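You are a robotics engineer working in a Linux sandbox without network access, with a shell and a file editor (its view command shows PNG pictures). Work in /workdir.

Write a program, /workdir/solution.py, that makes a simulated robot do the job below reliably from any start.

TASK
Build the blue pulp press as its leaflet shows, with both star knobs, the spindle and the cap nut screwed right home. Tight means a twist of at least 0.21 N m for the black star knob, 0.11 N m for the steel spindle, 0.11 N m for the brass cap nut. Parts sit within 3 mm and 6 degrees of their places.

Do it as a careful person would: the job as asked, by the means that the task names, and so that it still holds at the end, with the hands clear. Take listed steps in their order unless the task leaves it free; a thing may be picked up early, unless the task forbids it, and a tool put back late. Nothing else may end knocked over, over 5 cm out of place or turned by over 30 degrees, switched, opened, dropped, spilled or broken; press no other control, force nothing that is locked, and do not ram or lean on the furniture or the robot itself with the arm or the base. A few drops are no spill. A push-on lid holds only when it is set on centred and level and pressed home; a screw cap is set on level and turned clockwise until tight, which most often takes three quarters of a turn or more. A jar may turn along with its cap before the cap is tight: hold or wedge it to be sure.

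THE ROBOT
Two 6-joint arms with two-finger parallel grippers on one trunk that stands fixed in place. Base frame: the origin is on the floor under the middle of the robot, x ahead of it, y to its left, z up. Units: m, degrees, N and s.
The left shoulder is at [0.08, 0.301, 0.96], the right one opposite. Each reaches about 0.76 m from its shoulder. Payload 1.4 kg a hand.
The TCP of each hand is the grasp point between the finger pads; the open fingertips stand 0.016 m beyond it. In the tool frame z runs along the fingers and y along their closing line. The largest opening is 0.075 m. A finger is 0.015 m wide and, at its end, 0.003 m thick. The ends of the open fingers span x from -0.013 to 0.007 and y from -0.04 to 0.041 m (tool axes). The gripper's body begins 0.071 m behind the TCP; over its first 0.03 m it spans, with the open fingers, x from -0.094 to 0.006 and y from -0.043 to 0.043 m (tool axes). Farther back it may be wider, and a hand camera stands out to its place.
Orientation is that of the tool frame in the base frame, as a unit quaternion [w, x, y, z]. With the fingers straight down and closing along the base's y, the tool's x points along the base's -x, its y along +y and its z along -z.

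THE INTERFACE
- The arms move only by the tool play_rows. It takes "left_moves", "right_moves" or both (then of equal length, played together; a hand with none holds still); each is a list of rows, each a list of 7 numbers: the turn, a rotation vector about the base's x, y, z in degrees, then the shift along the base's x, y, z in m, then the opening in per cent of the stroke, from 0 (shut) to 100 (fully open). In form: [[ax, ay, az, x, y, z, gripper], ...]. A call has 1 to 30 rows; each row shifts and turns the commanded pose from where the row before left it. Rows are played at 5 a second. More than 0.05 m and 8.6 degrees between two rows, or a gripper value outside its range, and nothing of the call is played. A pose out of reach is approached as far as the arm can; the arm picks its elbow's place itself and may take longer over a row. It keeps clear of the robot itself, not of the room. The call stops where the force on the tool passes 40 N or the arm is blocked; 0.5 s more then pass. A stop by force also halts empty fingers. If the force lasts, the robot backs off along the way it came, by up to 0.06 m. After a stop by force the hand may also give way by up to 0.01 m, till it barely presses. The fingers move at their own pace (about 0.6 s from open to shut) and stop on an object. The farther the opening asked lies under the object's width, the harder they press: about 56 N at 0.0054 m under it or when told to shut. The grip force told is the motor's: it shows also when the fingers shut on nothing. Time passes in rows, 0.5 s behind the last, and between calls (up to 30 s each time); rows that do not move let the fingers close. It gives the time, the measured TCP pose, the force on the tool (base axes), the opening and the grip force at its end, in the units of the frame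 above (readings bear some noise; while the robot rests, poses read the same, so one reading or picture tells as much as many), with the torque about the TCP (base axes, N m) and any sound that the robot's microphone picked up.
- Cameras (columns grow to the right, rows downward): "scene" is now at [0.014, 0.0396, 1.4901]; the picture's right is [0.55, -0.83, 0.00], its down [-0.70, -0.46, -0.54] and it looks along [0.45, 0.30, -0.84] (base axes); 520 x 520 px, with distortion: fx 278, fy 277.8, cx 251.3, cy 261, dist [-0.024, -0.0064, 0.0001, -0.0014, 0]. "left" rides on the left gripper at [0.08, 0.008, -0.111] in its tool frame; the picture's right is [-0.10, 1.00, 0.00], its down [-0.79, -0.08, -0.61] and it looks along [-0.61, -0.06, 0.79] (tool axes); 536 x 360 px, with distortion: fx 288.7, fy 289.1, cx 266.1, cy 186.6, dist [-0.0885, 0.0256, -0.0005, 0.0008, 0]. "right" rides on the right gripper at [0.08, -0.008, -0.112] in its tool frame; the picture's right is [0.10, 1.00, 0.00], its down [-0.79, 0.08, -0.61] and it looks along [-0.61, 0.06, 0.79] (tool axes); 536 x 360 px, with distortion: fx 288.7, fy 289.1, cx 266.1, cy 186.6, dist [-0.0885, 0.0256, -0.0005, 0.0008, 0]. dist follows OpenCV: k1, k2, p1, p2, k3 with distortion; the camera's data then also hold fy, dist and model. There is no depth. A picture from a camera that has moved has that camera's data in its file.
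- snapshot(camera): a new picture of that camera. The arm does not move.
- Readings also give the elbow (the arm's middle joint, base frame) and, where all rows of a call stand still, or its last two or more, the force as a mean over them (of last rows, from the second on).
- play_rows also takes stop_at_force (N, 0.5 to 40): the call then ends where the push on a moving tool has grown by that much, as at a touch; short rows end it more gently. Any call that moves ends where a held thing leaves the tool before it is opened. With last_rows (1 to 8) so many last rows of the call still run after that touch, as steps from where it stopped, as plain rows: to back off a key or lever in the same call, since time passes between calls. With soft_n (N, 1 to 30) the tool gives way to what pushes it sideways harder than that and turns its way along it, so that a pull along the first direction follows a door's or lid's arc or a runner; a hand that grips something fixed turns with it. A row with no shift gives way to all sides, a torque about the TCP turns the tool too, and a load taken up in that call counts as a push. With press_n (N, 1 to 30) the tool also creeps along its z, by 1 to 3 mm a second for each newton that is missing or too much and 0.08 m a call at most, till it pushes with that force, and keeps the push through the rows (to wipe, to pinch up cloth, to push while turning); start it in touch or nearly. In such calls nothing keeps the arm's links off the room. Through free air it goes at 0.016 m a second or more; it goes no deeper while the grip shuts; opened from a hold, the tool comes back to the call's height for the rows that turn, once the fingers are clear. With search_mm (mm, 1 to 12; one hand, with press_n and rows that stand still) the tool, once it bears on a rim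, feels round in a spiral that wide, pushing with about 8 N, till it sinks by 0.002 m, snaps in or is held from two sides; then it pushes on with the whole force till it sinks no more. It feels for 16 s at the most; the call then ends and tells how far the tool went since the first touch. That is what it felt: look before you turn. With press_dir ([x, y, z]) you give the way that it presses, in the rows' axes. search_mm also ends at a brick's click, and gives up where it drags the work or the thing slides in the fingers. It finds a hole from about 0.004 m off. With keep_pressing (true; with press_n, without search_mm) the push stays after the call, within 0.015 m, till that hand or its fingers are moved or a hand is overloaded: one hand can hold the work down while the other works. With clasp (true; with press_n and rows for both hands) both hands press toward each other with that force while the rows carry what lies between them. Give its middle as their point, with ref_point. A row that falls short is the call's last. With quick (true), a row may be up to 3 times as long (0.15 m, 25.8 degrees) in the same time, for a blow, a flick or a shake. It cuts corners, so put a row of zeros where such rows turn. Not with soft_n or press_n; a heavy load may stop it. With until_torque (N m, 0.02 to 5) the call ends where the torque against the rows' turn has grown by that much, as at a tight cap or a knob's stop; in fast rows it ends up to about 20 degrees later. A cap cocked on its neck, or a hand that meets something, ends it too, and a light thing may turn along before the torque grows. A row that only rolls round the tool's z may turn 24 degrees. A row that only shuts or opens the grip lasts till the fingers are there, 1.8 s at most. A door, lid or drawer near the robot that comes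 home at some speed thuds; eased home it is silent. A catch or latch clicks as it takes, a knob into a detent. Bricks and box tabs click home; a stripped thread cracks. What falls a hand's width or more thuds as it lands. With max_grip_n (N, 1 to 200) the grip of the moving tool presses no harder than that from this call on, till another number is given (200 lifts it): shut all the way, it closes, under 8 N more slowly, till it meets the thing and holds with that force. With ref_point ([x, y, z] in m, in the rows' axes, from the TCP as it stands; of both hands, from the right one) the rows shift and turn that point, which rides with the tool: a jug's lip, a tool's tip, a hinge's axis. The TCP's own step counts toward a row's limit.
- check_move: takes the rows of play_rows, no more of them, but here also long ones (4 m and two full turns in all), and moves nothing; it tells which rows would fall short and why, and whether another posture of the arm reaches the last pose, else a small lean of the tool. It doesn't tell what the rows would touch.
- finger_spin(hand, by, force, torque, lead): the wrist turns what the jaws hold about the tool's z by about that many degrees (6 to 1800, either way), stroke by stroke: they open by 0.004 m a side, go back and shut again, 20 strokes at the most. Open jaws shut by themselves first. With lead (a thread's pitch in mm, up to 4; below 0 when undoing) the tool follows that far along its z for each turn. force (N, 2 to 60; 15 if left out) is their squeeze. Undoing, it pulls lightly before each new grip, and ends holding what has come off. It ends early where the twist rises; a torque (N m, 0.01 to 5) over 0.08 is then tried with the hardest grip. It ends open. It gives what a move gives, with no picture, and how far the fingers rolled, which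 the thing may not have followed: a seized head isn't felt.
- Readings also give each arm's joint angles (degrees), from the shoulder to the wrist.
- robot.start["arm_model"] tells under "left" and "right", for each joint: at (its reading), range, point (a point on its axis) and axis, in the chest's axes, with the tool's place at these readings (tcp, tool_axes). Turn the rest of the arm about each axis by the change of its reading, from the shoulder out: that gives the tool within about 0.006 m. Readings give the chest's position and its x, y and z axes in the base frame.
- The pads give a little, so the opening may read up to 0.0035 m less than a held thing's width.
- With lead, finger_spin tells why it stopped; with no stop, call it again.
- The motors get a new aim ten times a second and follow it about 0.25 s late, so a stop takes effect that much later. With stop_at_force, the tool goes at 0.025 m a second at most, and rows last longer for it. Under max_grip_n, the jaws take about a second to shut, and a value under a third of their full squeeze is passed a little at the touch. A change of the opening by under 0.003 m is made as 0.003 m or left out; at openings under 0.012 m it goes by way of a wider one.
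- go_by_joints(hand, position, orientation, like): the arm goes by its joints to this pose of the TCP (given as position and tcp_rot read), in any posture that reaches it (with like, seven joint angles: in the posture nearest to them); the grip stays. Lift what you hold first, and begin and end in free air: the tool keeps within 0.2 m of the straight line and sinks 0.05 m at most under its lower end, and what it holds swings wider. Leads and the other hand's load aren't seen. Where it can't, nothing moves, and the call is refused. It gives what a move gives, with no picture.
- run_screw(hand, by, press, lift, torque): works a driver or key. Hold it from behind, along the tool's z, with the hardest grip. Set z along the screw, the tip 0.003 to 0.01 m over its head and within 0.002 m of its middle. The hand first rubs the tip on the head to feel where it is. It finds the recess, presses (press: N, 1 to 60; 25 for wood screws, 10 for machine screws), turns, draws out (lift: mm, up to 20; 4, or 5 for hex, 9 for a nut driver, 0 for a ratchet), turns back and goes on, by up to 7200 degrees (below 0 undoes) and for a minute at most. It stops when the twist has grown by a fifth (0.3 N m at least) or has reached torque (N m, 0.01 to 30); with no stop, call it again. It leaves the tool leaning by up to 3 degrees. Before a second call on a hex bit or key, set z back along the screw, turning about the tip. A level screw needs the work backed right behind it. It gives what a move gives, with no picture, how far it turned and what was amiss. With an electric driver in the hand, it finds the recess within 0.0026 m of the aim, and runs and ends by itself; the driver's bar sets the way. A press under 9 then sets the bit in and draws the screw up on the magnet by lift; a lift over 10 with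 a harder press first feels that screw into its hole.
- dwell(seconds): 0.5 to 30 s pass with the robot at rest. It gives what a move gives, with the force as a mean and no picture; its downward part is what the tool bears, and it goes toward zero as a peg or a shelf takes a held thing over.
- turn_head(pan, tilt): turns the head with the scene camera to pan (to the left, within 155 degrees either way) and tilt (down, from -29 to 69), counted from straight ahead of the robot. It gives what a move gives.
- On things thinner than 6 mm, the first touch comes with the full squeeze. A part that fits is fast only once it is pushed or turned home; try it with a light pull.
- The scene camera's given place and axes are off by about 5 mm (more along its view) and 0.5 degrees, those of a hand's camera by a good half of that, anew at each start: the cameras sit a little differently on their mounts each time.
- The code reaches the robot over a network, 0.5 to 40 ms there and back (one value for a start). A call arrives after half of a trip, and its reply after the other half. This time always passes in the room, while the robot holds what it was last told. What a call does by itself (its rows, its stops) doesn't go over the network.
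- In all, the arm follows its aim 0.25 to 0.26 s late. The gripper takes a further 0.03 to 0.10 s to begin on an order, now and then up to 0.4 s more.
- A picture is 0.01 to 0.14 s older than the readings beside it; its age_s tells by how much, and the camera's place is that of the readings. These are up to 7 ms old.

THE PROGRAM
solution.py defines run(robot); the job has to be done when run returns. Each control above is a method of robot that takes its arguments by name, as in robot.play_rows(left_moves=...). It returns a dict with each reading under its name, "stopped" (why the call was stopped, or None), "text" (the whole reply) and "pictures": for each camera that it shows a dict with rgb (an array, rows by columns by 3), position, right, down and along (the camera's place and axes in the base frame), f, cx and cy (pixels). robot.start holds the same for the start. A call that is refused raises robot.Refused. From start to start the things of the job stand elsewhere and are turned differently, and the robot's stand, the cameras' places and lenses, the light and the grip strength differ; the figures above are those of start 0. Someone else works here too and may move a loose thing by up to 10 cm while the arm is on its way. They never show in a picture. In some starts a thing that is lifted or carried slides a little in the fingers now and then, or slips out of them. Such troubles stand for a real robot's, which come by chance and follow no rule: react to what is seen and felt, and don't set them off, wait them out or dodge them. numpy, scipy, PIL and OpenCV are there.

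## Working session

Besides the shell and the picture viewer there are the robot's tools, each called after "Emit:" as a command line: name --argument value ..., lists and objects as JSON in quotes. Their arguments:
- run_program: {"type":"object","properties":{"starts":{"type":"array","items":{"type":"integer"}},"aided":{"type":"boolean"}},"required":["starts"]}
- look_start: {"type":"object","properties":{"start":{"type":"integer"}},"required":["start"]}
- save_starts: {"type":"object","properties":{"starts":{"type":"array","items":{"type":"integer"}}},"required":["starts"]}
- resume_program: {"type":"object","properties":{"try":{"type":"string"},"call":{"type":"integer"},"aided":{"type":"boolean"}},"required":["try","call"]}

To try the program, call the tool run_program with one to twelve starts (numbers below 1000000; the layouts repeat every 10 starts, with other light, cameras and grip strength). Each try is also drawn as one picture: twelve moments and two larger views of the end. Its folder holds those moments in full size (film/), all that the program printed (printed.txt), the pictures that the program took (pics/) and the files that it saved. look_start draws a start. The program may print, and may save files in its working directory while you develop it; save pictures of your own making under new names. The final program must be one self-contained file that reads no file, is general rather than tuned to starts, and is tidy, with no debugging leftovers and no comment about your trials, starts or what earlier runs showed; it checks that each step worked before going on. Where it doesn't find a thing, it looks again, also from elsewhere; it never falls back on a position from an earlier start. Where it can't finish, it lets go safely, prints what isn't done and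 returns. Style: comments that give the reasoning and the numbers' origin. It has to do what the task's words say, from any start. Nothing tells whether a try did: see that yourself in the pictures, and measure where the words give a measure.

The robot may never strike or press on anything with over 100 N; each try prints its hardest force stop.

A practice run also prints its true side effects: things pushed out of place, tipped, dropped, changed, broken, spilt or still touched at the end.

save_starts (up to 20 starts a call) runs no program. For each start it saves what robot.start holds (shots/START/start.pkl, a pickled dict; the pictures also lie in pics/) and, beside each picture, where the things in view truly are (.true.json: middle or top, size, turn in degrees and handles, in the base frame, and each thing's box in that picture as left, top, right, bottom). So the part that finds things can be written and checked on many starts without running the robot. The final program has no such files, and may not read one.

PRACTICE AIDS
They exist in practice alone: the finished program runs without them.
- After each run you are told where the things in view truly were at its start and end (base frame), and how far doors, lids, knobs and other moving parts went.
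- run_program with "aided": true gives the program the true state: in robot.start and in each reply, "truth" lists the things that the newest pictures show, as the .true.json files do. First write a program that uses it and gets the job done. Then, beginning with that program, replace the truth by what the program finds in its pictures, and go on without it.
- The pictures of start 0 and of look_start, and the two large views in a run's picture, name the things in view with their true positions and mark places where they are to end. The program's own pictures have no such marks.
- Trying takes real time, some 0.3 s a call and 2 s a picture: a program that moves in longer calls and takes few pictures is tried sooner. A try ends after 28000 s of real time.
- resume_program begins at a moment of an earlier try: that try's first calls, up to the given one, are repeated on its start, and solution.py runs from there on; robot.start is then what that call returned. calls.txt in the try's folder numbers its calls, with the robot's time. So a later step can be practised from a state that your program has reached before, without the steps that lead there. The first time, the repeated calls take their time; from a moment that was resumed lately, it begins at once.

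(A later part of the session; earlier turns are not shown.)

```bash
cd /workdir && cat src/45_search.py src/40_vision.py
```

```text
# ------------------------------------------------------------ finding things on the table

# Ranges of brightness, warmth (log red over blue) and greenness, with the table as white.
MATERIALS = {
    "blue": ((0.15, 0.6), (-1.1, -0.4), (-0.05, 0.22)),
    "wood": ((0.4, 1.05), (0.35, 0.95), (-0.02, 0.14)),
    "brass": ((0.3, 1.3), (0.45, 2.5), (0.14, 0.8)),
    "red": ((0.15, 0.55), (0.6, 1.7), (-0.8, -0.22)),
    "black": ((-1, 0.35), (-0.25, 0.25), (-0.12, 0.18)),
    "steel": ((0.2, 2), (-0.25, 0.25), (-0.06, 0.22)),
    "white": ((0.55, 1.5), (-0.12, 0.12), (-0.06, 0.06)),
}
MADE_OF = dict(base="blue", yoke="blue", holder="wood", ram="wood", nut="brass", wheel="red",
               knob="black", cup="white", disc="white", dish="steel", basket="steel",
               pillar="steel", spindle="steel")


def tints(view, centre):
    """A picture's brightness, warmth and greenness against the table round `centre`."""
    x, y = grid(*[np.linspace(-0.3, 0.3, 40)] * 2)
    P = centre + np.c_[x, y, 0 * x]
    smooth = cv2.GaussianBlur(view.rgb.astype(np.float32), (0, 0), 0.8)
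    uv = view.project(P[view.shows(P, [])])
    seen = sampled(smooth, uv[None])[0] if len(uv) > 50 else smooth.reshape(-1, 3)
    seen = seen[np.argsort(seen.sum(1))]
    rgb = smooth / np.median(seen[int(0.55 * len(seen)):int(0.9 * len(seen))], 0)
    r, g, b = np.log(rgb + 0.02).transpose(2, 0, 1)
    return np.dstack([rgb.mean(2), r - b, g - (r + b) / 2])


def likeness(tint, material):
    """1 inside a material's ranges, fading to 0 just outside."""
    low, high = np.array(MATERIALS[material], np.float32).T
    return np.clip(1 - (np.maximum(low - tint, tint - high) / [0.08, 0.1, 0.04]).max(-1), 0, 1)


def innards(shape):
    """Points well inside a shape: from any side they show its colour."""
    low, high = shape.skin.min(0), shape.skin.max(0)
    P = np.random.default_rng(0).uniform(low, high, (4000, 3))
    depth = -shape.distance(P)
    return P[depth > min(0.5 * depth.max(), 3 * MM)][:40]


def unblocked(view, known, table):
    """Where a picture shows neither the robot itself nor things that are known."""
    u, v = grid(*[np.arange(1.5, n, 4) for n in view.size])
    lens = np.c_[np.diag(view.focal), view.middle]
    xy = cv2.undistortPoints(np.c_[u, v][:, None], np.r_[lens, [[0, 0, 1]]], view.lens)[:, 0]
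    rays = unit(np.c_[xy, np.ones(len(xy))]) @ view.camera.T[:3, :3].T
    far = (view.eye[2] - table) / np.maximum(-rays[:, 2:], 0.2)
    clear = in_sight(view.eye + rays * far, view.eye, view.hands + list(known), view.balls)
    clear = np.float32(clear.reshape(len(set(u)), -1).T)
    return cv2.resize(cv2.erode(clear, np.ones((3, 3)), borderValue=0), tuple(view.size))


class Chart:
    """Pictures laid on level planes over the table and averaged. An edge or a colour stays
    sharp only on the plane at its own height, so a shape can be slid over all of them."""

    CELL = 2 * MM

    def __init__(self, views, origin, size, known=()):
        self.views, self.origin = views, origin
        self.cells = (np.array(size) / (4 * self.CELL)).astype(int) * 4
        self.tints = [tints(v, origin[:3, 3]) for v in views]
        self.open = [unblocked(v, known, origin[2, 3]) for v in views]
        self.layers = {}

    def place(self, i, j, z=0.0):
        """The pose of cell (i, j), which counts along the origin's x and y."""
        middle = (self.cells - 1) / 2
        return self.origin @ shift((i - middle[0]) * self.CELL, (j - middle[1]) * self.CELL, z)

    def laid(self, z):
        """For each picture, its pixels on the plane at height z and how much they count."""
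        i, j = np.meshgrid(*[np.arange(1.5, n, 4) for n in self.cells], indexing="ij")
        P = self.place(i, j, z)[..., :3, 3]
        for view, clear in zip(self.views, self.open):
            uv = view.project(P).astype(np.float32)
            sight = view.eye - P
            detail = view.focal[0] * MM * np.sqrt(np.abs(sight[..., 2]) / norm(sight) ** 3)
            weight = cv2.erode(np.float32(sampled(clear, uv) * np.minimum(detail, 0.8)),
                               np.ones((3, 3)))
            yield [cv2.resize(a, tuple(self.cells[::-1])) for a in (uv, weight)]

    def layer(self, z, cue):
        """The mean over the pictures of a cue on the plane at z mm."""
        if (z, cue) not in self.layers:
            total, weights = 0, 0.05
            for view, tint, (uv, weight) in zip(self.views, self.tints, self.laid(z * MM)):
                if cue == "edges":
                    # Complex numbers, their angle twice that of the edge's normal.
                    gy, gx = slopes(sampled(view.rgb, uv))
                    xx, yy, xy = (cv2.GaussianBlur((a * b).sum(2), (0, 0), 0.7)
                                  for a, b in ((gx, gx), (gy, gy), (gx, gy)))
                    value = (xx - yy + 2j * xy) / (xx + yy + (2 * FAINT_EDGE) ** 2)
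                elif cue == "glints":
                    # Bare steel is full of small lights and darks; shadows are smooth.
                    busy = np.minimum(np.hypot(*map(norm, view.slope)) / CLEAR_EDGE, 1)
                    bare = cv2.erode(np.float32(likeness(tint, "steel")), np.ones((3, 3)))
                    value = sampled(cv2.GaussianBlur(busy * bare, (0, 0), 1), uv)
                elif cue == "vivid":
                    value = np.float32(norm(sampled(tint, uv)[..., 1:] - [0, 0.05]) > 0.4)
                else:
                    value = likeness(sampled(tint, uv), cue)
                total, weights = total + value * weight, weights + weight
            self.layers[z, cue] = np.complex64(total / weights)
        return self.layers[z, cue]

    def slide(self, cue, P, factors=1):
        """For each cell, the mean of a cue at points P from it, each times its factor."""
        total, step = np.zeros(self.cells, np.complex64), 4 if cue == "edges" else 8
        for p, factor in zip(P, np.complex64(factors * np.ones(len(P)))):
            layer = self.layer(step * int(round(p[2] / MM / step)), cue)
            d = np.rint(p[:2] / self.CELL).astype(int).clip(-self.cells, self.cells)
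            here, there = (tuple(map(slice, np.maximum(e, 0), self.cells + np.minimum(e, 0)))
                           for e in (-d, d))
            total[here] += layer[there] * factor
        return total.real / len(P)

    def candidates(self, name, rest, yaws, count):
        """The likeliest poses of a part that rests as in `rest`, turned by one of the yaws."""
        shape = SHAPES[name]
        above = carried(inverse(rest), carried(rest, shape.centre) + [0, 0, 1])
        P, tangent = shape.edges(above)
        keep = ~shape.hides(P, above) & (np.abs(tangent @ rest[2, :3]) < 0.4)
        every = 1 + keep.sum() // 100
        P, tangent, inner = P[keep][::every], tangent[keep][::every], innards(shape)
        a = np.linspace(0, 2 * np.pi, 30, endpoint=False)
        round_it = shape.centre + np.c_[0 * a, 30 * np.sin(a), 58 * np.cos(a)] * MM
        merit = []
        for T in turn("z", np.array(yaws, float)) @ rest:
            if name == "spindle":
                # It mirrors the table and is too small to show an outline from afar.
                merit.append(self.slide("glints", carried(T, inner))
                             - self.slide("glints", carried(T, round_it)))
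            else:
                factors = -np.exp(-2j * np.radians(bearing(tangent @ T[:3, :3].T)))
                hue = self.slide(MADE_OF[name], carried(T, inner[:12]))
                merit.append(self.slide("edges", carried(T, P), factors) * np.minimum(hue / 0.6, 1))
        best, yaw, found = np.max(merit, 0), np.array(yaws)[np.argmax(merit, 0)], []
        while len(found) < count and best.max() > 0.03:
            i, j = np.unravel_index(best.argmax(), best.shape)
            found.append(self.place(i, j) @ turn("z", yaw[i, j]) @ rest)
            cv2.circle(best, (int(j), int(i)), int(0.6 * shape.radius / self.CELL), 0, -1)
        return found

    def colour_share(self, thing, things):
        """How much of a thing has its material's colour, where it is in sight."""
        P, shares = carried(thing.T, innards(thing.shape)), [[0]]
        for view, tint in zip(self.views, self.tints):
            uv = view.project(P[view.shows(P, things)])
            if len(uv):
                shares.append(likeness(sampled(tint, uv[None])[0], MADE_OF[thing.name]))
        return np.concatenate(shares).mean()


# The spindle mirrors the table, so that its outline alone is too faint to go by. These weights
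# were fitted to pictures of it and of its look-alikes. Each row is for 100 samples of a region;
# the columns are for being in sight at all, vivid colour, fine detail, a tint unlike that of
# the surroundings, and slopes along and across the axis (for edges: their normal).
SPINDLE_WEIGHTS = np.float32([[-3.3, 0.0, 2.5, 3.1, 4.1, 0.0],      # thread
                              [-0.1, -1.8, 0.2, 2.8, 0.0, -1.3],    # collar
                              [-1.0, -1.5, 1.0, 3.3, 0.0, 2.2],     # shaft and tip
                              [-0.6, 1.5, 0.0, -0.4, -2.7, -0.4],   # the 6 mm round it
                              [-2.0, 1.1, 4.4, -2.4, 10.9, -1.6]])  # edges


def steel_cues(view, things, table):
    """Two images: the first four cues of SPINDLE_WEIGHTS, and the products of the slopes.
    Other colourless things and the leaflet are blanked out."""
    blur = lambda image, width: cv2.GaussianBlur(np.float32(image), (0, 0), width)
    tint, level = tints(view, table), np.log(view.rgb.mean(2) + 20)
    grey = np.float32(likeness(tint, "steel"))
    bare = cv2.erode(grey, np.ones((3, 3)))
    detail = blur(np.square(blur(level, 0.8) - blur(level, 2)), 1)
    green = np.uint8(np.clip(128 + 400 * tint[..., 2], 0, 255))
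    unlike = np.minimum(np.abs(np.float32(green) - cv2.medianBlur(green, 41)) / 24, 1)
    plain = [t for t in things if MADE_OF.get(t.name, "white") in ("white", "black", "steel")]
    clear, (gx, gy) = unblocked(view, plain, table[2]), view.slope
    return (np.dstack([clear, clear * (1 - grey), clear * bare * detail / (detail + 0.03 ** 2),
                       clear * bare * unlike]),
            np.dstack([clear * bare * blur((a * b).sum(2), 0.7)
                       for a, b in ((gx, gx), (gy, gy), (gx, gy))]))


def spindle_regions(T, eye):
    """Points 1.5 mm apart on a plane through the spindle that faces the eye, and which of
    its regions is seen at each."""
    middle, eye = SHAPES["spindle"].centre, carried(inverse(T), eye)
    aside = unit(np.cross([0, 0, 1], middle - eye))
    a, b = np.mgrid[-35:36, -14:15] * 1.5 * MM
    P = middle + np.outer(a, np.cross(unit(middle - eye), aside)) + np.outer(b, aside)
    rays, region = 0.12 * unit(P - eye), np.full(len(P), -1)
    far_to_near = list(zip(SHAPES["spindle"].solids, (0, 0, 1, 2, 2)))[::1 if eye[2] > middle[2] else -1]
    for (solid, _), number in far_to_near:
        region[solid.blocks(P - rays / 2, rays, 0)] = number
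    apart = cv2.distanceTransform(np.uint8(region < 0).reshape(a.shape), cv2.DIST_L2, 3).ravel()
    region[(apart > 0) & (apart < 4.5)] = 3
    return carried(T, P[region >= 0]), region[region >= 0]


def spindle_merits(view, cues, things, poses, moves):
    """A table of the evidence for the spindle at each pose, shifted by each of the moves.
    One close picture gives 6 to 18 where it is, and seldom over 4 by chance."""
    merits = np.zeros((len(poses), len(moves)))
    for merit, T in zip(merits, poses):
        spindle = Thing("spindle", SHAPES["spindle"], T)
        P, region = spindle_regions(T, view.eye)
        shown, middle = view.shows(P, things), carried(T, spindle.shape.centre)
        if shown.any() and view.inside(view.project(middle)):
            _, edges, normals, _ = view.edges(spindle, things + [spindle])
            axis = unit(view.project(middle + MM * T[:3, 2]) - view.project(middle))
            x, y = np.float32(np.r_[np.tile(axis, (shown.sum(), 1)), normals]).T
            uv = (np.r_[view.project(P[shown]), edges]
                  + (view.project(middle + moves) - view.project(middle))[:, None])
            xx, yy, xy = sampled(cues[1], uv).transpose(2, 0, 1)
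            along = np.maximum(xx * x * x + yy * y * y + 2 * xy * x * y, 0)
            slope = np.dstack([along, np.maximum(xx + yy - along, 0)])
            seen = np.dstack([sampled(cues[0], uv), slope / (slope + 0.06 ** 2)])
            weights = SPINDLE_WEIGHTS[np.r_[region[shown], np.full(len(edges), 4)]]
            merit += seen.reshape(len(moves), -1) @ weights.ravel() / 100
    return merits


# --------------------------------------------------------------------------- pictures

class View:
    """A picture, the frame of its camera, and the hands and arms that stood in its way."""

    def __init__(self, picture, camera, hands, balls):
        self.rgb, self.camera, self.hands, self.balls = picture["rgb"], camera, hands, balls
        self.focal = np.array([picture["f"], picture["fy"]])
        self.middle = np.array([picture["cx"], picture["cy"]])
        self.lens = picture["dist"]
        self.size = np.array(self.rgb.shape[1::-1])
        self.slope = slopes(self.rgb)

    @property
    def eye(self):
        return self.camera.T[:3, 3]

    def project(self, P):
        """Pixels of points; those behind the camera or far aside land outside the picture."""
        C = carried(inverse(self.camera.T), P)
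        xy = C[..., :2] / np.maximum(C[..., 2:], 1e-6)
        x, y, rr = xy[..., 0], xy[..., 1], np.square(xy).sum(-1)
        k1, k2, p1, p2, k3 = self.lens
        bent = (xy * (1 + rr * (k1 + rr * (k2 + rr * k3)))[..., None]
                + np.stack([2 * p1 * x * y + p2 * (rr + 2 * x * x),
                            2 * p2 * x * y + p1 * (rr + 2 * y * y)], -1))
        return np.where((rr < 2.2)[..., None], bent * self.focal + self.middle, -99.0)

    def inside(self, uv):
        return ((uv > 3) & (uv < self.size - 4)).all(-1)

    def shows(self, P, things):
        """Which of the points are in the picture with nothing in front of them."""
        shown = self.inside(self.project(P))
        shown[shown] = in_sight(P[shown], self.eye, self.hands + list(things), self.balls)
        return shown

    def edges(self, thing, things):
        """A thing's visible edge points, their pixels, the normals there, and how much each
        counts: samples that lie within 3 px of each other tell nothing new."""
        T = thing.T
        P, tangent = thing.shape.edges(carried(inverse(T), self.eye))
        P, tangent = carried(T, P), tangent @ T[:3, :3].T
        shown = self.shows(P, things)
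        P, tangent = P[shown], tangent[shown]
        uv = self.project(P)
        along = (self.project(P + 0.1 * EDGE_STEP * tangent) - uv) * 10
        return P, uv, unit(along)[:, ::-1] * [-1, 1], np.minimum(norm(along) / 3, 1)

    def contrast(self, uv, normal):
        """The colour's slope across and along the expected edges."""
        gx, gy = (sampled(g, uv) for g in self.slope)
        nx, ny = normal[..., :1], normal[..., 1:]
        return norm(gx * nx + gy * ny), norm(gx * ny - gy * nx)

    def match(self, uv, normal, reach):
        """Offset to the best edge within `reach` px along each normal, and its clearness."""
        offsets = np.arange(-reach, reach + 0.01, 0.5)
        a, b = self.contrast(uv[:, None] + offsets[:, None] * normal[:, None], normal[:, None])
        peak = np.zeros(a.shape, bool)
        peak[:, 1:-1] = (a[:, 1:-1] > a[:, :-2]) & (a[:, 1:-1] >= a[:, 2:])
        merit = (peak & (a > 1.5 * b)) * np.minimum(a, CLEAR_EDGE)
        merit = merit * np.exp(-2 * (offsets / reach) ** 2)
        i, j = np.arange(len(uv)), merit.argmax(1).clip(1, len(offsets) - 2)
        before, top, after = a[i, j - 1], a[i, j], a[i, j + 1]
        summit = 0.25 * (before - after) / np.minimum(before - 2 * top + after, -1e-9)
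        found = merit[i, j] > 0
        return (np.where(found, offsets[j] + summit, 0),
                found * np.clip((top - FAINT_EDGE) / (CLEAR_EDGE - FAINT_EDGE), 0, 1))


# Slopes as a share of the local brightness for each px: the cameras' grain stays under the
# first figure, and the outline of a white part on the white table reaches about half the second.
FAINT_EDGE, CLEAR_EDGE = 0.02, 0.09


def slopes(rgb):
    smooth = cv2.GaussianBlur(rgb.astype(np.float32), (0, 0), 0.7)
    level = cv2.GaussianBlur(smooth.mean(2), (0, 0), 3)[..., None] + 30
    return [cv2.Scharr(smooth, -1, *d) / (32 * level) for d in ((1, 0), (0, 1))]


def sampled(image, uv):
    """An image's values at a table of pixels."""
    return cv2.remap(image, uv.astype(np.float32), None, cv2.INTER_LINEAR)


def in_sight(P, eye, things, balls):
    clear = (passing(P, eye, balls[:, :3]) > balls[:, 3]).all(1)
    for thing in things:
        clear[clear] = ~thing.hides(P[clear], eye)
    return clear


def spread(turns=(0, 0, 0), shifts=(0, 0, 0)):
    """How far a frame may be off: one column of twist for each unit of its prior."""
    return np.diag(np.r_[np.broadcast_to(turns, 3), np.broadcast_to(shifts, 3) * MM])


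def fit(views, subjects, things, freedom, reaches=(8, 8, 5, 5, 3, 3, 2, 2)):
    """Moves the frames in `freedom` till the subjects' edges lie on those of the pictures.

    `things` may hide them. Returns the share of each subject's edges that was found, the
    length of edge in view (in samples), and each frame's remaining covariance.
    """
    ends = np.cumsum([A.shape[1] for A in freedom.values()])
    blocks = {frame: slice(end - A.shape[1], end)
              for (frame, A), end in zip(freedom.items(), ends)}
    state = np.zeros(ends[-1])
    for reach in reaches:
        rows, offsets, weights = [np.zeros((0, len(state)))], [[]], [[]]
        found, in_view = dict.fromkeys(subjects, 0), dict.fromkeys(subjects, 1e-9)
        for view, thing in itertools.product(views, subjects):
            P, uv, normal, share = view.edges(thing, things)
            if len(P) == 0:
                continue
            offset, clear = view.match(uv, normal, reach)
            found[thing] += share @ ((np.abs(offset) < 1) * np.minimum(4 * clear, 1))
            in_view[thing] += share.sum()
            pull = np.stack([((view.project(P + 1e-5 * e) - uv) * normal).sum(1) / 1e-5
                             for e in np.eye(3)], 1)
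            J = np.zeros((len(P), len(state)))
            for sign, chain in ((1, thing.chain()), (-1, view.camera.chain())):
                for frame in (f for f in chain if f in freedom):
                    lever = np.radians(np.cross(P - frame.T[:3, 3], pull))
                    J[:, blocks[frame]] += sign * np.c_[lever, pull] @ freedom[frame]
            rows.append(J), offsets.append(offset), weights.append(share * clear)
        J, offset, weight = map(np.concatenate, (rows, offsets, weights))
        step = np.zeros(len(state))
        for _ in range(4):
            w = weight / (1 + ((offset - J @ step) / (reach / 4)) ** 2)
            information = J.T @ (J * w[:, None]) + np.eye(len(state))
            step = np.linalg.solve(information, J.T @ (w * offset) - state)
        state += step
        changes = {f: inverse(f.T) @ nudged(f.T, A @ step[blocks[f]]) for f, A in freedom.items()}
        for frame, change in changes.items():
            frame.local = squared(frame.local @ change)
    doubt = np.linalg.inv(information)
    return ({t: found[t] / in_view[t] for t in subjects}, in_view,
            {f: A @ doubt[blocks[f], blocks[f]] @ A.T for f, A in freedom.items()})


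def hunt(views, subjects, things, frame, twists):
    """Gives `frame` the one of many small twists that lays most edges on the pictures'. The
    largest has to gain 8 clear samples, so that grain alone moves nothing."""
    motions = nudged(frame.T, twists) @ inverse(frame.T)
    size = norm(twists / np.diag(spread(1, 1))) ** 2
    merit = -4 * CLEAR_EDGE * size / size.max()
    for view in views:
        riding = frame in view.camera.chain()
        for thing in subjects:
            P, _, normal, share = view.edges(thing, things)
            every = max(1, len(P) // 120)
            if len(P):
                uv = view.project(carried(inverse(motions) if riding else motions, P[::every]))
                a, b = view.contrast(uv, normal[None, ::every])
                merit += every * np.clip(a - b, 0, CLEAR_EDGE / 2) @ share[::every]
    frame.T = nudged(frame.T, twists[merit.argmax()])


def twist_grid(*directions):
    """All sums of multiples: each direction is (twist, how many times either way)."""
    counts = grid(*[np.arange(-n, n + 1) for _, n in directions])
    return sum(np.outer(c, twist) for c, (twist, _) in zip(counts, directions))


def turning(axis, degrees, about=np.zeros(3)):
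    """A small turn as a twist; `about` is its centre, from the frame's origin."""
    return degrees * np.r_[axis, np.radians(np.cross(about, axis))]


def sliding(axis, mm):
    return np.r_[0, 0, 0, np.asarray(axis) * mm * MM]
```

```bash
cd /workdir && cat src/50_arm.py src/60_room.py
```

```text
# ----------------------------------------------------------------------- moving an arm

class Mishap(Exception):
    """A step went wrong in a way that a fresh attempt may put right."""


class Halted(Mishap):
    """The robot has ended a move early."""


class Lost(Mishap):
    """A thing has to be looked for before the next attempt."""

    def __init__(self, thing, why):
        super().__init__(why)
        self.thing = thing


class Arm:
    """One arm, driven joint by joint.

    The robot follows rows of tool poses, but its errors belong to the joints: each reads a
    fixed angle wrong (`offset`) and trails its aim by its friction, and the whole arm sits a
    little askew on the trunk (`stand`). So all motion is planned in true joint angles, and
    the aim leads each moving joint by the lag that it will have.
    """

    PLAY = np.array([0.18, 0.06, 0, 0.03, 0.09, 0.07])      # a link trails its motor by this
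    SCATTER = np.array([0.04, 0.1, 0.1, 0.35, 0.25, 0.2])   # of a joint's smallest moves

    def __init__(self, robot, name):
        self.robot, self.name, self.side = robot, name, SIDES[name]
        self.offset, self.held, self.gripped = np.zeros(6), None, 0
        self.stand = self.usual_stand = np.eye(4)
        self.learnt = np.zeros((2, 6))      # lag beyond the usual, going down and going up
        self.way, self.reading, self.trail = np.ones(6), 0, 0
        self.read(robot.start)
        self.aim, self.asked = self.reading, WIDEST
        self.mount = inverse(self.hand.T) @ camera_pose(robot.start["pictures"][name])

    def read(self, reply):
        w, x, y, z = reply[self.name + "_tcp_rot"]
        T = pose(Rotation.from_quat([x, y, z, w]).as_matrix(), reply[self.name + "_position"])
        before, self.reading = self.reading, joints_for(self.side, T)
        self.trail = np.clip(self.trail + self.reading - before, -self.PLAY, self.PLAY)
        self.posture = reply[self.name + "_joint angles"]
        self.opening = max(reply[self.name + "_grip_width"], 0)
        self.twist = reply[self.name + "_moment"][2]    # against a clockwise turn, from above
        self.renew()

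    def renew(self):
        """A new frame for the hand, so that earlier pictures keep theirs."""
        self.q = self.reading + self.offset - self.trail
        self.hand = Frame(self.pose(self.q))
        if self.held:
            self.held.parent = self.hand

    def believe(self):
        """Keeps, for the moves near here, what a picture has shown of the hand's pose."""
        self.stand = self.hand.T @ inverse(tool_pose(self.side, self.q))

    def pose(self, q):
        return self.stand @ tool_pose(self.side, q)

    def joints(self, T):
        return joints_for(self.side, inverse(self.stand) @ T)

    def balls(self, q, *riders):
        centres, radii = arm_balls(self.side, q, *riders)
        return carried(self.stand, centres), radii

    def leeway(self, q):
        return leeway(q - self.offset)

    def lead(self, q, way, push=np.zeros(6)):
        """Degrees by which the aim must lead joints that move `way` (1, -1, or 0 to rest in
        the middle of their friction). The shoulder's friction grows with the reach. `push`
        is a twist and a force to bear on the work, besides the weight of what is held."""
        T = self.pose(q)
        reach = norm((T[:3, 3] - shoulder(self.side))[:2])
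        friction = np.array([0.45, 0.3 + 2.4 * reach, 1.0, 0.8, 0.85, 0.8])
        if self.held:
            weight = np.array([0, 0, PARTS[self.held.name].weight])
            lever = carried(T @ self.held.local, self.held.shape.centre) - T[:3, 3]
            push = push + np.r_[np.cross(lever, weight), weight]
        effort = jacobian(self.side, q).T @ np.r_[push[:3], np.degrees(push[3:])] / STIFFNESS
        learnt = self.learnt.mean(0) + way * (self.learnt[1] - self.learnt[0]) / 2
        return way * (friction + self.PLAY) + learnt + effort

    def play(self, aims, rest=0, **options):
        """Sends aims (joint angles as read) as rows, split to stay within a row's limits."""
        grip, rows = 100 * self.asked / WIDEST, []
        aims = attainable(np.reshape(aims, (-1, 6)))
        poses = tool_pose(self.side, np.array([self.aim, *aims]))
        for step in gap(poses[:-1], poses[1:]) if len(aims) else ():
            n = 1 + int(max(norm(step[:3]) / 8.55, norm(step[3:]) / 0.049))
            rows += [[*(step / n), grip]] * n
        rows += [[0] * 6 + [grip]] * rest
        calls = -(-len(rows) // 30)
        for i in range(calls):
            part = rows[i * len(rows) // calls:(i + 1) * len(rows) // calls]
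            try:
                reply = self.robot.play_rows(**{self.name + "_moves": part}, **options)
            except self.robot.Refused as refusal:
                self.rebase()
                raise Halted(f"the {self.name} arm refused a move: {refusal}")
            self.read(reply)
            if reply["stopped"] or any(words in reply["text"] for words in ("out of reach", "leant on")):
                self.rebase()
                raise Halted(f"the {self.name} arm {reply['stopped'] or 'was hindered'}")
        if len(aims):
            self.aim = aims[-1]

    def rebase(self):
        """Rows count from the robot's own aim, which isn't known after a call that ended early,
        and drifts by some mm over many calls. A move by the joints, to where the arm is
        anyway, sets it anew."""
        self.aim = attainable(self.reading + self.lead(self.q, np.zeros(6)))
        T = tool_pose(self.side, self.aim)
        x, y, z, w = Rotation.from_matrix(T[:3, :3]).as_quat()
        try:
            self.read(self.robot.go_by_joints(hand=self.name, position=T[:3, 3].tolist(),
                                              orientation=[w, x, y, z], like=list(self.posture)))
        except self.robot.Refused:
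            self.aim = self.reading

    def aims_along(self, path, push=np.zeros(6)):
        """The aims for a path of true angles. Friction holds a joint best that has under 0.1
        degrees to go in all, if its aim leaves it in peace."""
        aims, reached, way = [], self.q, np.zeros(6)
        for q in path:
            moves = np.abs(q - reached) > np.where((q - reached) * way > 0, 0, 0.1)
            way = np.where(moves, np.sign(q - reached), way)
            reached = np.where(moves, q, reached)
            aims.append(np.where(way, reached - self.offset, self.reading)
                        + self.lead(q, way, push))
        self.way = way
        return aims

    def paced(self, corners, pace):
        """Rows through the corners that start and end gently. At a pace of 1 the fastest
        row takes the hand 35 mm or turns a joint 7 degrees."""
        Q = np.array([self.q, *corners])
        steps = np.diff(Q, axis=0)
        travel = [norm(jacobian(self.side, q + d / 2)[3:] @ d) for q, d in zip(Q, steps)]
        cost = np.maximum(np.array(travel) / 0.035, np.abs(steps).max(1) / 7) / pace + 1e-6
        run = np.r_[0, np.cumsum(cost)]
        rows = np.arange(4 + int(run[-1])) + 0.5
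        done = np.cumsum(np.minimum(np.minimum(rows / 3, rows[::-1] / 4), 1))
        return np.stack([np.interp(run[-1] * done / done[-1], run, q) for q in Q.T], 1)

    def move(self, corners, pace=1.0, free=True, rest=3, push=np.zeros(6)):
        """Moves through joint angles. In free air, what is left over teaches the lags."""
        path = self.paced(corners, pace)
        lately = path[-1] - (path[-5] if len(path) > 4 else self.q)
        self.play(self.aims_along(path, push), rest)
        if free:
            self.learn(path[-1], lately * self.way > 0.4, 0.5)

    def relax(self):
        """Puts the aims in the middle of the joints' friction, where nothing creeps."""
        self.play([self.reading + self.lead(self.q, np.zeros(6))])

    def learn(self, goal, joints, gain):
        miss = np.clip(goal - self.q, -1, 1) * joints
        self.learnt[(self.way > 0).astype(int), np.arange(6)] += gain * miss
        self.learnt = self.learnt.clip(-1.5, 1.5)

    def trim(self, goal, slack, point=np.zeros(3), tries=12):
        """Nudges the tool's `point` to within `slack` (a twist) of its place at the pose
        `goal`. A joint sticks and then jumps, so only those move whose gain outweighs their
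        scatter (which grows by a fifth of the step), and from rest they are first aimed a
        little short. Returns what is left, in units of the slack."""
        subsets = np.array(list(itertools.product((False, True), repeat=6)))
        way, short = np.zeros(6), np.zeros(6)
        for tried in range(tries + 1):
            here = self.hand.T @ shift(*point)
            miss = gap(here, goal @ shift(*point)) / slack
            if np.abs(miss).max() < 1 or tried == tries:
                break
            J = jacobian(self.side, self.q, here[:3, 3]) / slack[:, None]
            lever, Js = norm(J.T), J * subsets[:, None]
            Jt = np.swapaxes(Js, 1, 2)
            moves = np.linalg.solve(Jt @ Js + np.diag((0.2 * lever) ** 2), Jt @ miss[:, None])[..., 0]
            cost = (norm(moves @ J.T - miss) ** 2
                    + norm(lever * np.hypot(subsets * self.SCATTER, 0.2 * moves)) ** 2)
            step = moves[1 + cost[1:].argmin()]
            going_on, way = np.sign(step) == way, np.sign(step)
            rested = self.reading + self.lead(self.q, 0.75 * way) + 0.7 * step
            creep = self.aim + way * np.maximum(0.8 * np.abs(step), 0.06 + short)
            before = self.q
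            self.play([np.where(going_on & (way != 0), creep, rested)], 2)
            short = np.where((self.q - before) * way < 0.05, 0.08, 0)
        self.relax()
        return np.abs(miss).max()

    def sunk(self, q, depth, point):
        """The angles q with the shoulder moved so far that the tool's `point` is lower."""
        rate = jacobian(self.side, q, carried(self.pose(q), point))[5, 1]
        return q - [0, depth / rate, 0, 0, 0, 0]

    def sink(self, depth, point):
        """The last millimetres down are left to the shoulder, while friction holds the other
        joints: that way nothing jumps aside."""
        self.move([self.sunk(self.q, depth, point)], 0.05, free=False)

    def line(self, goal):
        """Joint angles along a straight line from here to a tool pose."""
        twist = gap(self.hand.T, goal)
        n = 2 + int(max(norm(twist[3:]) / 0.01, norm(twist[:3]) / 4))
        return self.joints(nudged(self.hand.T, np.outer(np.linspace(0, 1, n)[1:], twist)))

    def rise(self, height, pace=0.3):
        """Straight up, as far as the joints allow."""
        path = self.line(shift(z=height) @ self.hand.T)
        path = path[np.cumprod(self.leeway(path) > -2) > 0]
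        if len(path):
            self.move(path, pace, free=False)

    def grip(self, opening, force=200):
        self.asked = min(opening, WIDEST)
        self.play([], 1, max_grip_n=force)

    def riders(self, opening=None):
        """Balls for the fingers and for what they hold, in the tool's frame."""
        balls = finger_balls(self.opening if opening is None else opening)
        if self.held:
            skin = carried(self.held.local, self.held.shape.skin)
            balls = np.r_[balls, np.c_[skin, np.zeros(len(skin))]]
        return balls


def camera_pose(picture):
    axes = np.array([picture["right"], picture["down"], picture["along"]]).T
    return squared(pose(axes, picture["position"]))


# ------------------------------------------------------------ finding a way through the room

ROOMY = 0.025       # clearance on the way: at speed the hand strays by a good centimetre
PARKED = np.array([0, -35, 100, 80, 90, 0.0])   # folded over the shoulder, out of all views


class Room:
    """What stands where, and how the arms get about between it."""

    def __init__(self, robot):
        self.robot = robot
        self.arms = [Arm(robot, name) for name in SIDES]
        self.head = Frame(camera_pose(robot.start["pictures"]["scene"]))
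        self.things, self.clutter, self.fences = [], None, []
        self.table = 0.74           # a usual table; the first pictures measure it
        self.floor = ROD_TOP * MM   # till it is surveyed, things this high may stand anywhere
        self.dice = np.random.default_rng(0)

    def note(self, *what):
        pass

    def other(self, arm):
        return self.arms[arm is self.arms[0]]

    def look(self, arm=None):
        """A picture from an arm's hand, or else from the head."""
        name = arm.name if arm else "scene"
        picture = self.robot.snapshot(camera=name)["pictures"][name]
        return View(picture, Frame(arm.mount, arm.hand) if arm else self.head,
                    *self.in_the_way(arm))

    def in_the_way(self, looking):
        hands, balls = [TRUNK], [np.zeros((0, 4))]
        for arm in self.arms:
            hands.append(Thing("hand", hand_shape(arm.opening), np.eye(4), arm.hand))
            if arm is not looking:
                centres, radii = arm.balls(arm.q)
                balls.append(np.c_[centres, radii + 3 * MM])
        return hands, np.concatenate(balls)

    def clearance(self, arm, Q, riders, ignore=(), alone=False):
        """The room round the arm at each of the joint angles Q, up to ROOMY."""
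        centres, radii = arm.balls(Q, riders)
        P, r = centres.reshape(-1, 3), np.tile(radii, len(Q))
        room = np.minimum(P[:, 2] - self.table - self.floor - r, ROOMY)
        for thing in self.things + [TRUNK]:
            if thing is not arm.held and thing not in ignore:
                T, shape = thing.T, thing.shape
                near = norm(P - carried(T, shape.centre)) < shape.radius + r + room
                if near.any():
                    room[near] = np.minimum(
                        room[near], shape.distance(carried(inverse(T), P[near])) - r[near])
        for outward, bottles, wall in self.fences:
            out = P @ outward + r
            over = P[:, 2] - r - self.table - 0.1
            room = np.minimum(room, np.minimum(wall - out, np.maximum(bottles - out, over)))
        if self.clutter:
            low = P[:, 2] - r < self.clutter.maxes[2] + ROOMY
            room[low] = np.minimum(room[low], self.clutter.query(
                P[low], distance_upper_bound=0.08)[0] - r[low] - 5 * MM)
        if not alone:
            # 20 mm more for the other arm, or the robot would take avoiding action itself.
            other = self.other(arm)
            C, R = other.balls(other.q, finger_balls(other.opening)[::3])
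            near = (np.abs(P - P.clip(C.min(0), C.max(0))).max(1) < r + 0.09)
            room[near] = np.minimum(room[near], (cdist(P[near], C) - R).min(1) - r[near] - 0.02)
        return room.reshape(len(Q), -1).min(1)

    def route(self, arm, goal, roomy):
        """Corners of a clear path to the joint angles `goal`, or None. Detours are drawn at
        random, upwards and towards the shoulder only: no picture vouches for the far side."""
        riders, ends = arm.riders(), np.array([arm.q, goal])
        tips = arm.pose(ends)[:, :3, 3]
        tight = self.clearance(arm, ends, riders)

        def clear(Q):
            # Near an end in a tight spot, the room has only to grow with the distance.
            away = cdist(arm.pose(Q)[:, :3, 3], tips)
            need = np.minimum((tight - 3 * MM + 12 * roomy * np.maximum(away - 0.03, 0)).min(1), roomy - MM)
            return self.clearance(arm, Q, riders) >= need

        def passable(a, b):
            n = 3 + int(np.abs(b - a) @ [0.5, 0.5, 0.4, 0.25, 0.2, 0.15] / 0.7)
            Q = np.linspace(a, b, n)
            return clear(Q[2::5]).all() and clear(Q).all()

        def shortest(Q):
            Q = np.r_[ends, Q]
            length, checked = cdist(*[Q * [1, 1, 0.8, 0.5, 0.4, 0.3]] * 2) + 3, set()
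            while (before := dijkstra(length, indices=0, return_predecessors=True)[1])[1] >= 0:
                nodes = [1]
                while nodes[0] != 0:
                    nodes.insert(0, before[nodes[0]])
                for a, b in zip(nodes, nodes[1:]):
                    if (a, b) not in checked and not passable(Q[a], Q[b]):
                        length[a, b] = length[b, a] = np.inf
                        break
                    checked.add((a, b))
                else:
                    return list(Q[nodes[1:]])
            return None

        if tight[1] < -2 * MM:
            return None
        if passable(*ends):
            return [goal]
        n = 400
        T = arm.pose(ends[0] + self.dice.uniform(-0.6, 1.6, (n, 1)).clip(0, 1) * (ends[1] - ends[0]))
        swing = turn("z", bearing(T[:, :3, 3] - shoulder(arm.side)))[:, :3, :3]
        step = self.dice.uniform([-1, -0.4, -0.1], [0.1, 0.4, 1], (n, 3))
        step *= self.dice.uniform(0.03, 0.3, (n, 1))
        T[:, :3, 3] += (swing @ step[..., None])[..., 0]
        over_ends = shift(z=np.array([0.03, 0.06, 0.1, 0.14, 0.18]))[:, None] @ arm.pose(ends)
        Q = arm.joints(np.r_[over_ends.reshape(-1, 4, 4), T])
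        Q = Q[arm.leeway(Q) > 4]
        Q = Q[clear(Q)]
        folded = [PARKED + [q[0], 0, 0, 0, 0, 0] for q in ends]
        return shortest(Q[:24]) or shortest(np.r_[Q[:60], folded])

    def travel(self, arm, goal, insist=True):
        """Goes to the joint angles `goal`, the slower the less room there is. Tells whether
        there was a way."""
        arm.stand = arm.usual_stand
        arm.renew()
        corners = arm.leeway(goal) > 0 and self.route(arm, goal, ROOMY)
        if not corners and insist and self.park(self.other(arm)):
            corners = self.route(arm, goal, ROOMY)
        if not corners and (insist or goal is PARKED):
            corners = arm.leeway(goal) > -2 and self.route(arm, goal, ROOMY / 2)
        if not corners and insist:
            raise Mishap(f"no clear way for the {arm.name} arm")
        if corners and arm.asked and not arm.held:
            arm.rebase()
        for corner in corners or ():
            Q = np.linspace(arm.q, corner, 13)[1:]
            pace = np.clip(self.clearance(arm, Q, arm.riders()) / ROOMY, 0.3, 0.7 if arm.held else 1)
            last = corner is corners[-1] and goal is not PARKED
            arm.move(Q, pace, free=last, rest=3 * last)
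        return bool(corners)

    def park(self, arm):
        """Folds an arm away; tells whether it moved."""
        return np.abs(arm.q - PARKED).max() > 5 and self.travel(arm, PARKED, insist=False)

    def draw_back(self, rise=0.04):
        """Lifts any hand that is close to something."""
        for arm in self.arms:
            if self.clearance(arm, arm.q[None], arm.riders())[0] < ROOMY - MM:
                arm.rise(rise)

    def vantages(self, arm, target, near, far, n=12000):
        """Random clear joint angles from which the hand's camera faces a point, with the
        cameras' poses. The point lies above the fingertips in the picture, or between them."""
        draw = lambda low, high: self.dice.uniform(low, high, n)
        heading = bearing(target - shoulder(arm.side)) + draw(-80, 80)
        T = (turn("z", heading) @ turn("y", -draw(-20, 65)) @ turn("x", draw(-15, 15)) @ DOWN)
        up = draw(-0.1, 0.45)
        ray = unit(np.c_[draw(-1, 1) * np.where(up > 0.25, 0.35, 0.08), -up, np.ones(n)])
        T[:, :3, 3] = target - (T @ arm.mount @ shift(*(ray.T * draw(near, far))))[:, :3, 3]
        Q = arm.joints(T)
        Q = Q[(arm.leeway(Q) > 6) & (Q[:, 1] > PARKED[1] - 10)][:400]
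        Q = Q[self.clearance(arm, Q, arm.riders()) >= ROOMY - MM] if len(Q) else Q
        return Q, arm.pose(Q) @ arm.mount

    def share_in_view(self, arm, cameras, P):
        """For each pose of a hand's camera, the share of the points that it would show past
        its own fingers. The picture spans 40 degrees to each side and 30 upwards."""
        C = carried(inverse(cameras), P).reshape(-1, 3)
        shown = (np.abs(C[:, :2]) < C[:, 2:] * [0.85, 0.58]).all(1)
        shown[shown] = ~hand_shape(arm.opening).hides(carried(arm.mount, C[shown]), arm.mount[:3, 3])
        return shown.reshape(len(cameras), -1).mean(1)
```

```bash
cd /workdir && cat rk5.py rk7.py; cat mock.py
```

```text
from mock import *
os.environ['K']='rake'
def show(s,thing):
    t0=time.time();h=s.holds(thing,thing.T).max();r=s.plan_rake(thing);print('\n',thing.name,'holds',round(h,2),'cpu',round(time.time()-t0,1))
    if r:
        arm,a,b=r;T=shift(*thing.T[:3,3])@a;c=spot_under(thing,s.table);H=turn('z',bearing(c-shoulder(arm.side)))[:3,:3]
        print('   tip',(((T@TIP)[:3,3]-c)@H*1e3).round(),'pull',(((b-a)@TIP)[:3,3]@H*1e3).round(),'tilt',round(180-lean(T)),'q',arm.joints(T).round(),arm.joints(shift(*thing.T[:3,3])@b).round())
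if __name__=='__main__':
  s=job(9);show(s,s.named('wheel')[0])
  s=job(2);show(s,s.named('spindle')[0])
  for name in ('knob','nut','cup','disc','dish','yoke','wheel'):
    s=job(6);t=s.named(name)[0];t.T=shift(0.06+0.725*np.cos(.15),-.3+.725*np.sin(.15),s.table);s.fences=[];show(s,t)
from off import *
run,nid,lo,hi=sys.argv[1],*map(int,sys.argv[2:5])
D=load(f'runs/{run}/calls.pkl');C=D['calls']
N=load(f'runs/{run}/my/%03d.pkl'%nid);w=N['subjects'][-1]
arm=min(N['arms'],key=lambda a:norm(a.hand.T[:3,3]-w.T[:3,3]));a=arm.name
print(w.name,w.T[:3,3].round(4),[t['centre'] for t in N['truth'] if w.name in t['name']])
for i in range(lo-1,hi):
    n,k,r=C[i]
    if a+'_position' not in r or n=='snapshot':
        print(i+1,n,[t['centre'] for t in r.get('truth',[]) if w.name in t['name']]);continue
    arm.read(r);T=arm.hand.T;tip=(T@TIP)[:3,3]
    B=carried(T,finger_balls(0)[:,:3]);low=(B[:,2]-finger_balls(0)[:,3]).min()
    cam=carried(T,np.array([.087,.008,-.12]))
    print(i+1,len(k.get(a+'_moves',[])),'tip',((tip-w.T[:3,3])*1e3).round(1),'low %.1f cam %.1f'%((low-w.T[2,3])*1e3,(cam[2]-.019-w.T[2,3])*1e3),'tilt %.0f'%(180-lean(T)),'x',T[:3,0].round(2),'F',r[a+'_ft_force'],'q',arm.q.round(0),r['stopped'])
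"""mock.py layout...: runs the job on a kinematic stand-in (no pictures, no contacts)"""
from off import *
import solution as S, traceback
LAY=pickle.load(open('/workdir/lays.pkl','rb'))
class Stop(Exception):pass
class Mock:
    class Refused(Exception):pass
    def __init__(s,n):
        s.start=pickle.load(open(f'/workdir/shots/{n}/start.pkl','rb'));s.r=dict(s.start,stopped=None);s.t=0;s.calls=0;s.pics=0
        s.cmd={};s.q={};s.width=0
        for k,side in SIDES.items():
            w,x,y,z=s.start[k+'_tcp_rot'];s.cmd[k]=pose(Rotation.from_quat([x,y,z,w]).as_matrix(),s.start[k+'_position']);s.q[k]=joints_for(side,s.cmd[k])
    def snapshot(s,camera): s.pics+=1;return s.start
    def go_by_joints(s,hand,position,orientation,like=None):
        w,x,y,z=orientation;s.cmd[hand]=pose(Rotation.from_quat([x,y,z,w]).as_matrix(),position);s.calls+=1;return dict(s.r)
    def play_rows(s,**k):
        s.calls+=1;s.r=dict(s.r,stopped=None)
        for nm,side in SIDES.items():
            rows=k.get(nm+'_moves') or []
            assert len(rows)<=30
            for row in rows:
                row=np.array(row);assert norm(row[:3])<=8.6 and norm(row[3:6])<=.05 and 0<=row[6]<=100
                s.cmd[nm]=nudged(s.cmd[nm],row[:6]);a=joints_for(side,s.cmd[nm])
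                f=np.array([.45,.3+2.4*norm((s.cmd[nm][:3,3]-shoulder(side))[:2]),1,.8,.85,.8]);s.q[nm]=np.clip(s.q[nm],a-f,a+f);s.t+=.2
            if rows:
                s.t+=.5;T=tool_pose(side,s.q[nm]);x,y,z,w=Rotation.from_matrix(T[:3,:3]).as_quat()
                s.r[nm+'_tcp_rot']=[w,x,y,z];s.r[nm+'_position']=T[:3,3];s.r[nm+'_grip_width']=max(row[6]*.00075,s.width)if row[6]==0 else row[6]*.00075
                s.r[nm+'_moment']=[0,0,.7 if len(rows)==3 and row[6]==0 else 0]
        return s.r
def fake_fit(views,subjects,things,freedom,*a): return {t:1 for t in subjects},{t:100 for t in subjects},{}
S.fit=fake_fit;S.hunt=lambda *a:None;S.slopes=lambda r:None
S.Survey.match_spindle=lambda s,*a:(9,s.named('spindle')[0]);S.Survey.find_again=lambda s,t:print('AGAIN',t.name,end=' | ')
S.print=lambda *a:None
class J(Job):
    def note(s,kind,*a):
        if kind in os.environ.get('K','plan,staging,strokes,mishap').split(','): print(kind[:3],*[round(x,2) if isinstance(x,float) else x for x in a if not isinstance(x,(View,Thing))],end=' | ')
    def recover(s,seat):
        if s.setbacks>1:raise Mishap('x') if s.setbacks<0 else Stop()
        Job.recover(s,seat)
    def surround(s,arm,thing,grasp,*a): s.robot.width=grasp.width-.001;return Job.surround(s,arm,thing,grasp,*a)
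    def advance(s,thing,seat):
        if thing.name in os.environ.get('N',thing.name).split(','):
            try:return Job.advance(s,thing,seat)
            except (Mishap,Stop) as e:
                print('FAIL',thing.name,e)
                for a in s.arms:a.held=None
        thing.attach(s.base);thing.T=seat.T;return True
    def rake(s,thing,arm,a,b): print('RAKE',thing.name,arm.joints(shift(*thing.T[:3,3])@a).round(),((a@TIP)[:3,3]*1e3).round(),(((b-a)@TIP)[:3,3]*1e3).round(),end=' | ');Job.rake(s,thing,arm,a,b)
def job(n):
    R=Mock(n);s=J(R);s.base=Thing('base',SHAPES['base'],LAY[n]['base']);s.things=[s.base]+[Thing(a,SHAPES[a],T) for a,T in LAY[n]['things']];s.table=s.base.T[2,3]
    for a in s.arms:
        T=shift(*shoulder(a.side));a.stand=a.usual_stand=nudged(T,np.array([0,-1.1,0,0,0,0]))@inverse(T);a.renew();s.park(a)
    s.stake_out();return s
if __name__=='__main__':
  for n in map(int,sys.argv[1:]):
    s=job(n);t0=time.time();print('layout',n)
    try:s.build();s.finish()
    except Exception:traceback.print_exc()
    print('  t',round(s.robot.t),'calls',s.robot.calls,'pics',s.robot.pics,'cpu',round(time.time()-t0))
```

```bash
cd /workdir && grep -n -E "rake|hooked|mishap|again|truth.*believed|!" runs/024_start59/dev.txt | head -80; ls runs | tail -40
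```

```text
19:[44] rake -60 0.14 0.0000
25:[63] hooked [-0.4 -0.6 -0.2  2.7 -1.1 -4. ]
26:[64] raked [ 0.2  0.5  0.4 -0.8  3.2 -0.9]
27:[66] mishap the left arm was hindered
28:[68] rake -60 0.13 0.0000
30:[73] mishap the wheel is not where it was
32:[76] again #5 True
33:   truth [([0.785, 0.25, 0.752], -96.0, 0)] believed [0.79, 0.252, 0.747]
36:[78] mishap the cup is not where it was
38:[80] again #7 False
40:[80] again #8 False
42:[82] again #9 False
44:[82] again #10 False
46:[100] again #11 True
47:   truth [([0.595, 0.408, 0.756], -146.0, 0)] believed [0.597, 0.411, 0.752]
377:   ! play_rows None [] None [([0.08, 0.03, -0.01], [-3.1, 0.3, 0.8])]
378:[767] mishap the left arm was hindered
508:[1025] mishap the fingers don't get round the spindle
511:[1035] again #131 True
512:   truth [([0.341, 0.464, 0.755], -120.0, 90)] believed [0.343, 0.464, 0.75]
588:[1195] mishap no hand gets at the wheel
590:[1198] again #150 True
591:   truth [([0.785, 0.25, 0.752], -96.0, 0)] believed [0.793, 0.255, 0.747]
592:[1198] mishap no hand gets at the wheel
594:[1201] again #151 True
595:   truth [([0.785, 0.25, 0.752], -96.0, 0)] believed [0.792, 0.254, 0.747]
596:[1201] mishap no hand gets at the wheel
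598:[1203] again #152 True
599:   truth [([0.785, 0.25, 0.752], -96.0, 0)] believed [0.792, 0.253, 0.747]
600:[1203] mishap no hand gets at the wheel
602:[1206] again #153 True
603:   truth [([0.785, 0.25, 0.752], -96.0, 0)] believed [0.793, 0.254, 0.747]
604:[1206] mishap no hand gets at the wheel
606:[1211] again #154 True
607:   truth [([0.785, 0.25, 0.752], -96.0, 0)] believed [0.795, 0.256, 0.747]
608:[1211] mishap no hand gets at the wheel
610:[1213] again #155 True
611:   truth [([0.785, 0.25, 0.752], -96.0, 0)] believed [0.793, 0.255, 0.747]
612:[1213] mishap no hand gets at the wheel
614:[1215] again #156 True
615:   truth [([0.785, 0.25, 0.752], -96.0, 0)] believed [0.792, 0.255, 0.747]
616:[1215] mishap no hand gets at the wheel
618:[1219] again #157 True
619:   truth [([0.785, 0.25, 0.752], -96.0, 0)] believed [0.792, 0.255, 0.747]
620:[1219] mishap no hand gets at the wheel
622:[1222] again #158 True
623:   truth [([0.785, 0.25, 0.752], -96.0, 0)] believed [0.791, 0.252, 0.747]
624:[1222] mishap no hand gets at the wheel
626:[1224] again #159 True
627:   truth [([0.785, 0.25, 0.752], -96.0, 0)] believed [0.792, 0.254, 0.747]
628:[1224] mishap no hand gets at the wheel
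630:[1228] again #160 True
631:   truth [([0.785, 0.25, 0.752], -96.0, 0)] believed [0.795, 0.251, 0.747]
632:[1228] mishap no hand gets at the wheel
634:[1233] again #161 True
635:   truth [([0.785, 0.25, 0.752], -96.0, 0)] believed [0.791, 0.253, 0.747]
019_start23
019_start24
019_start25
019_start26
019_start27
019_start28
019_start29
020_start30
020_start31
020_start32
020_start33
020_start34
020_start35
020_start36
020_start37
020_start38
020_start39
021_start3
022_start40
022_start41
022_start42
022_start43
022_start46
022_start49
023_start40
023_start41
023_start42
023_start43
023_start46
023_start49
024_start50
024_start51
024_start52
024_start53
024_start54
024_start55
024_start56
024_start57
024_start58
024_start59
```

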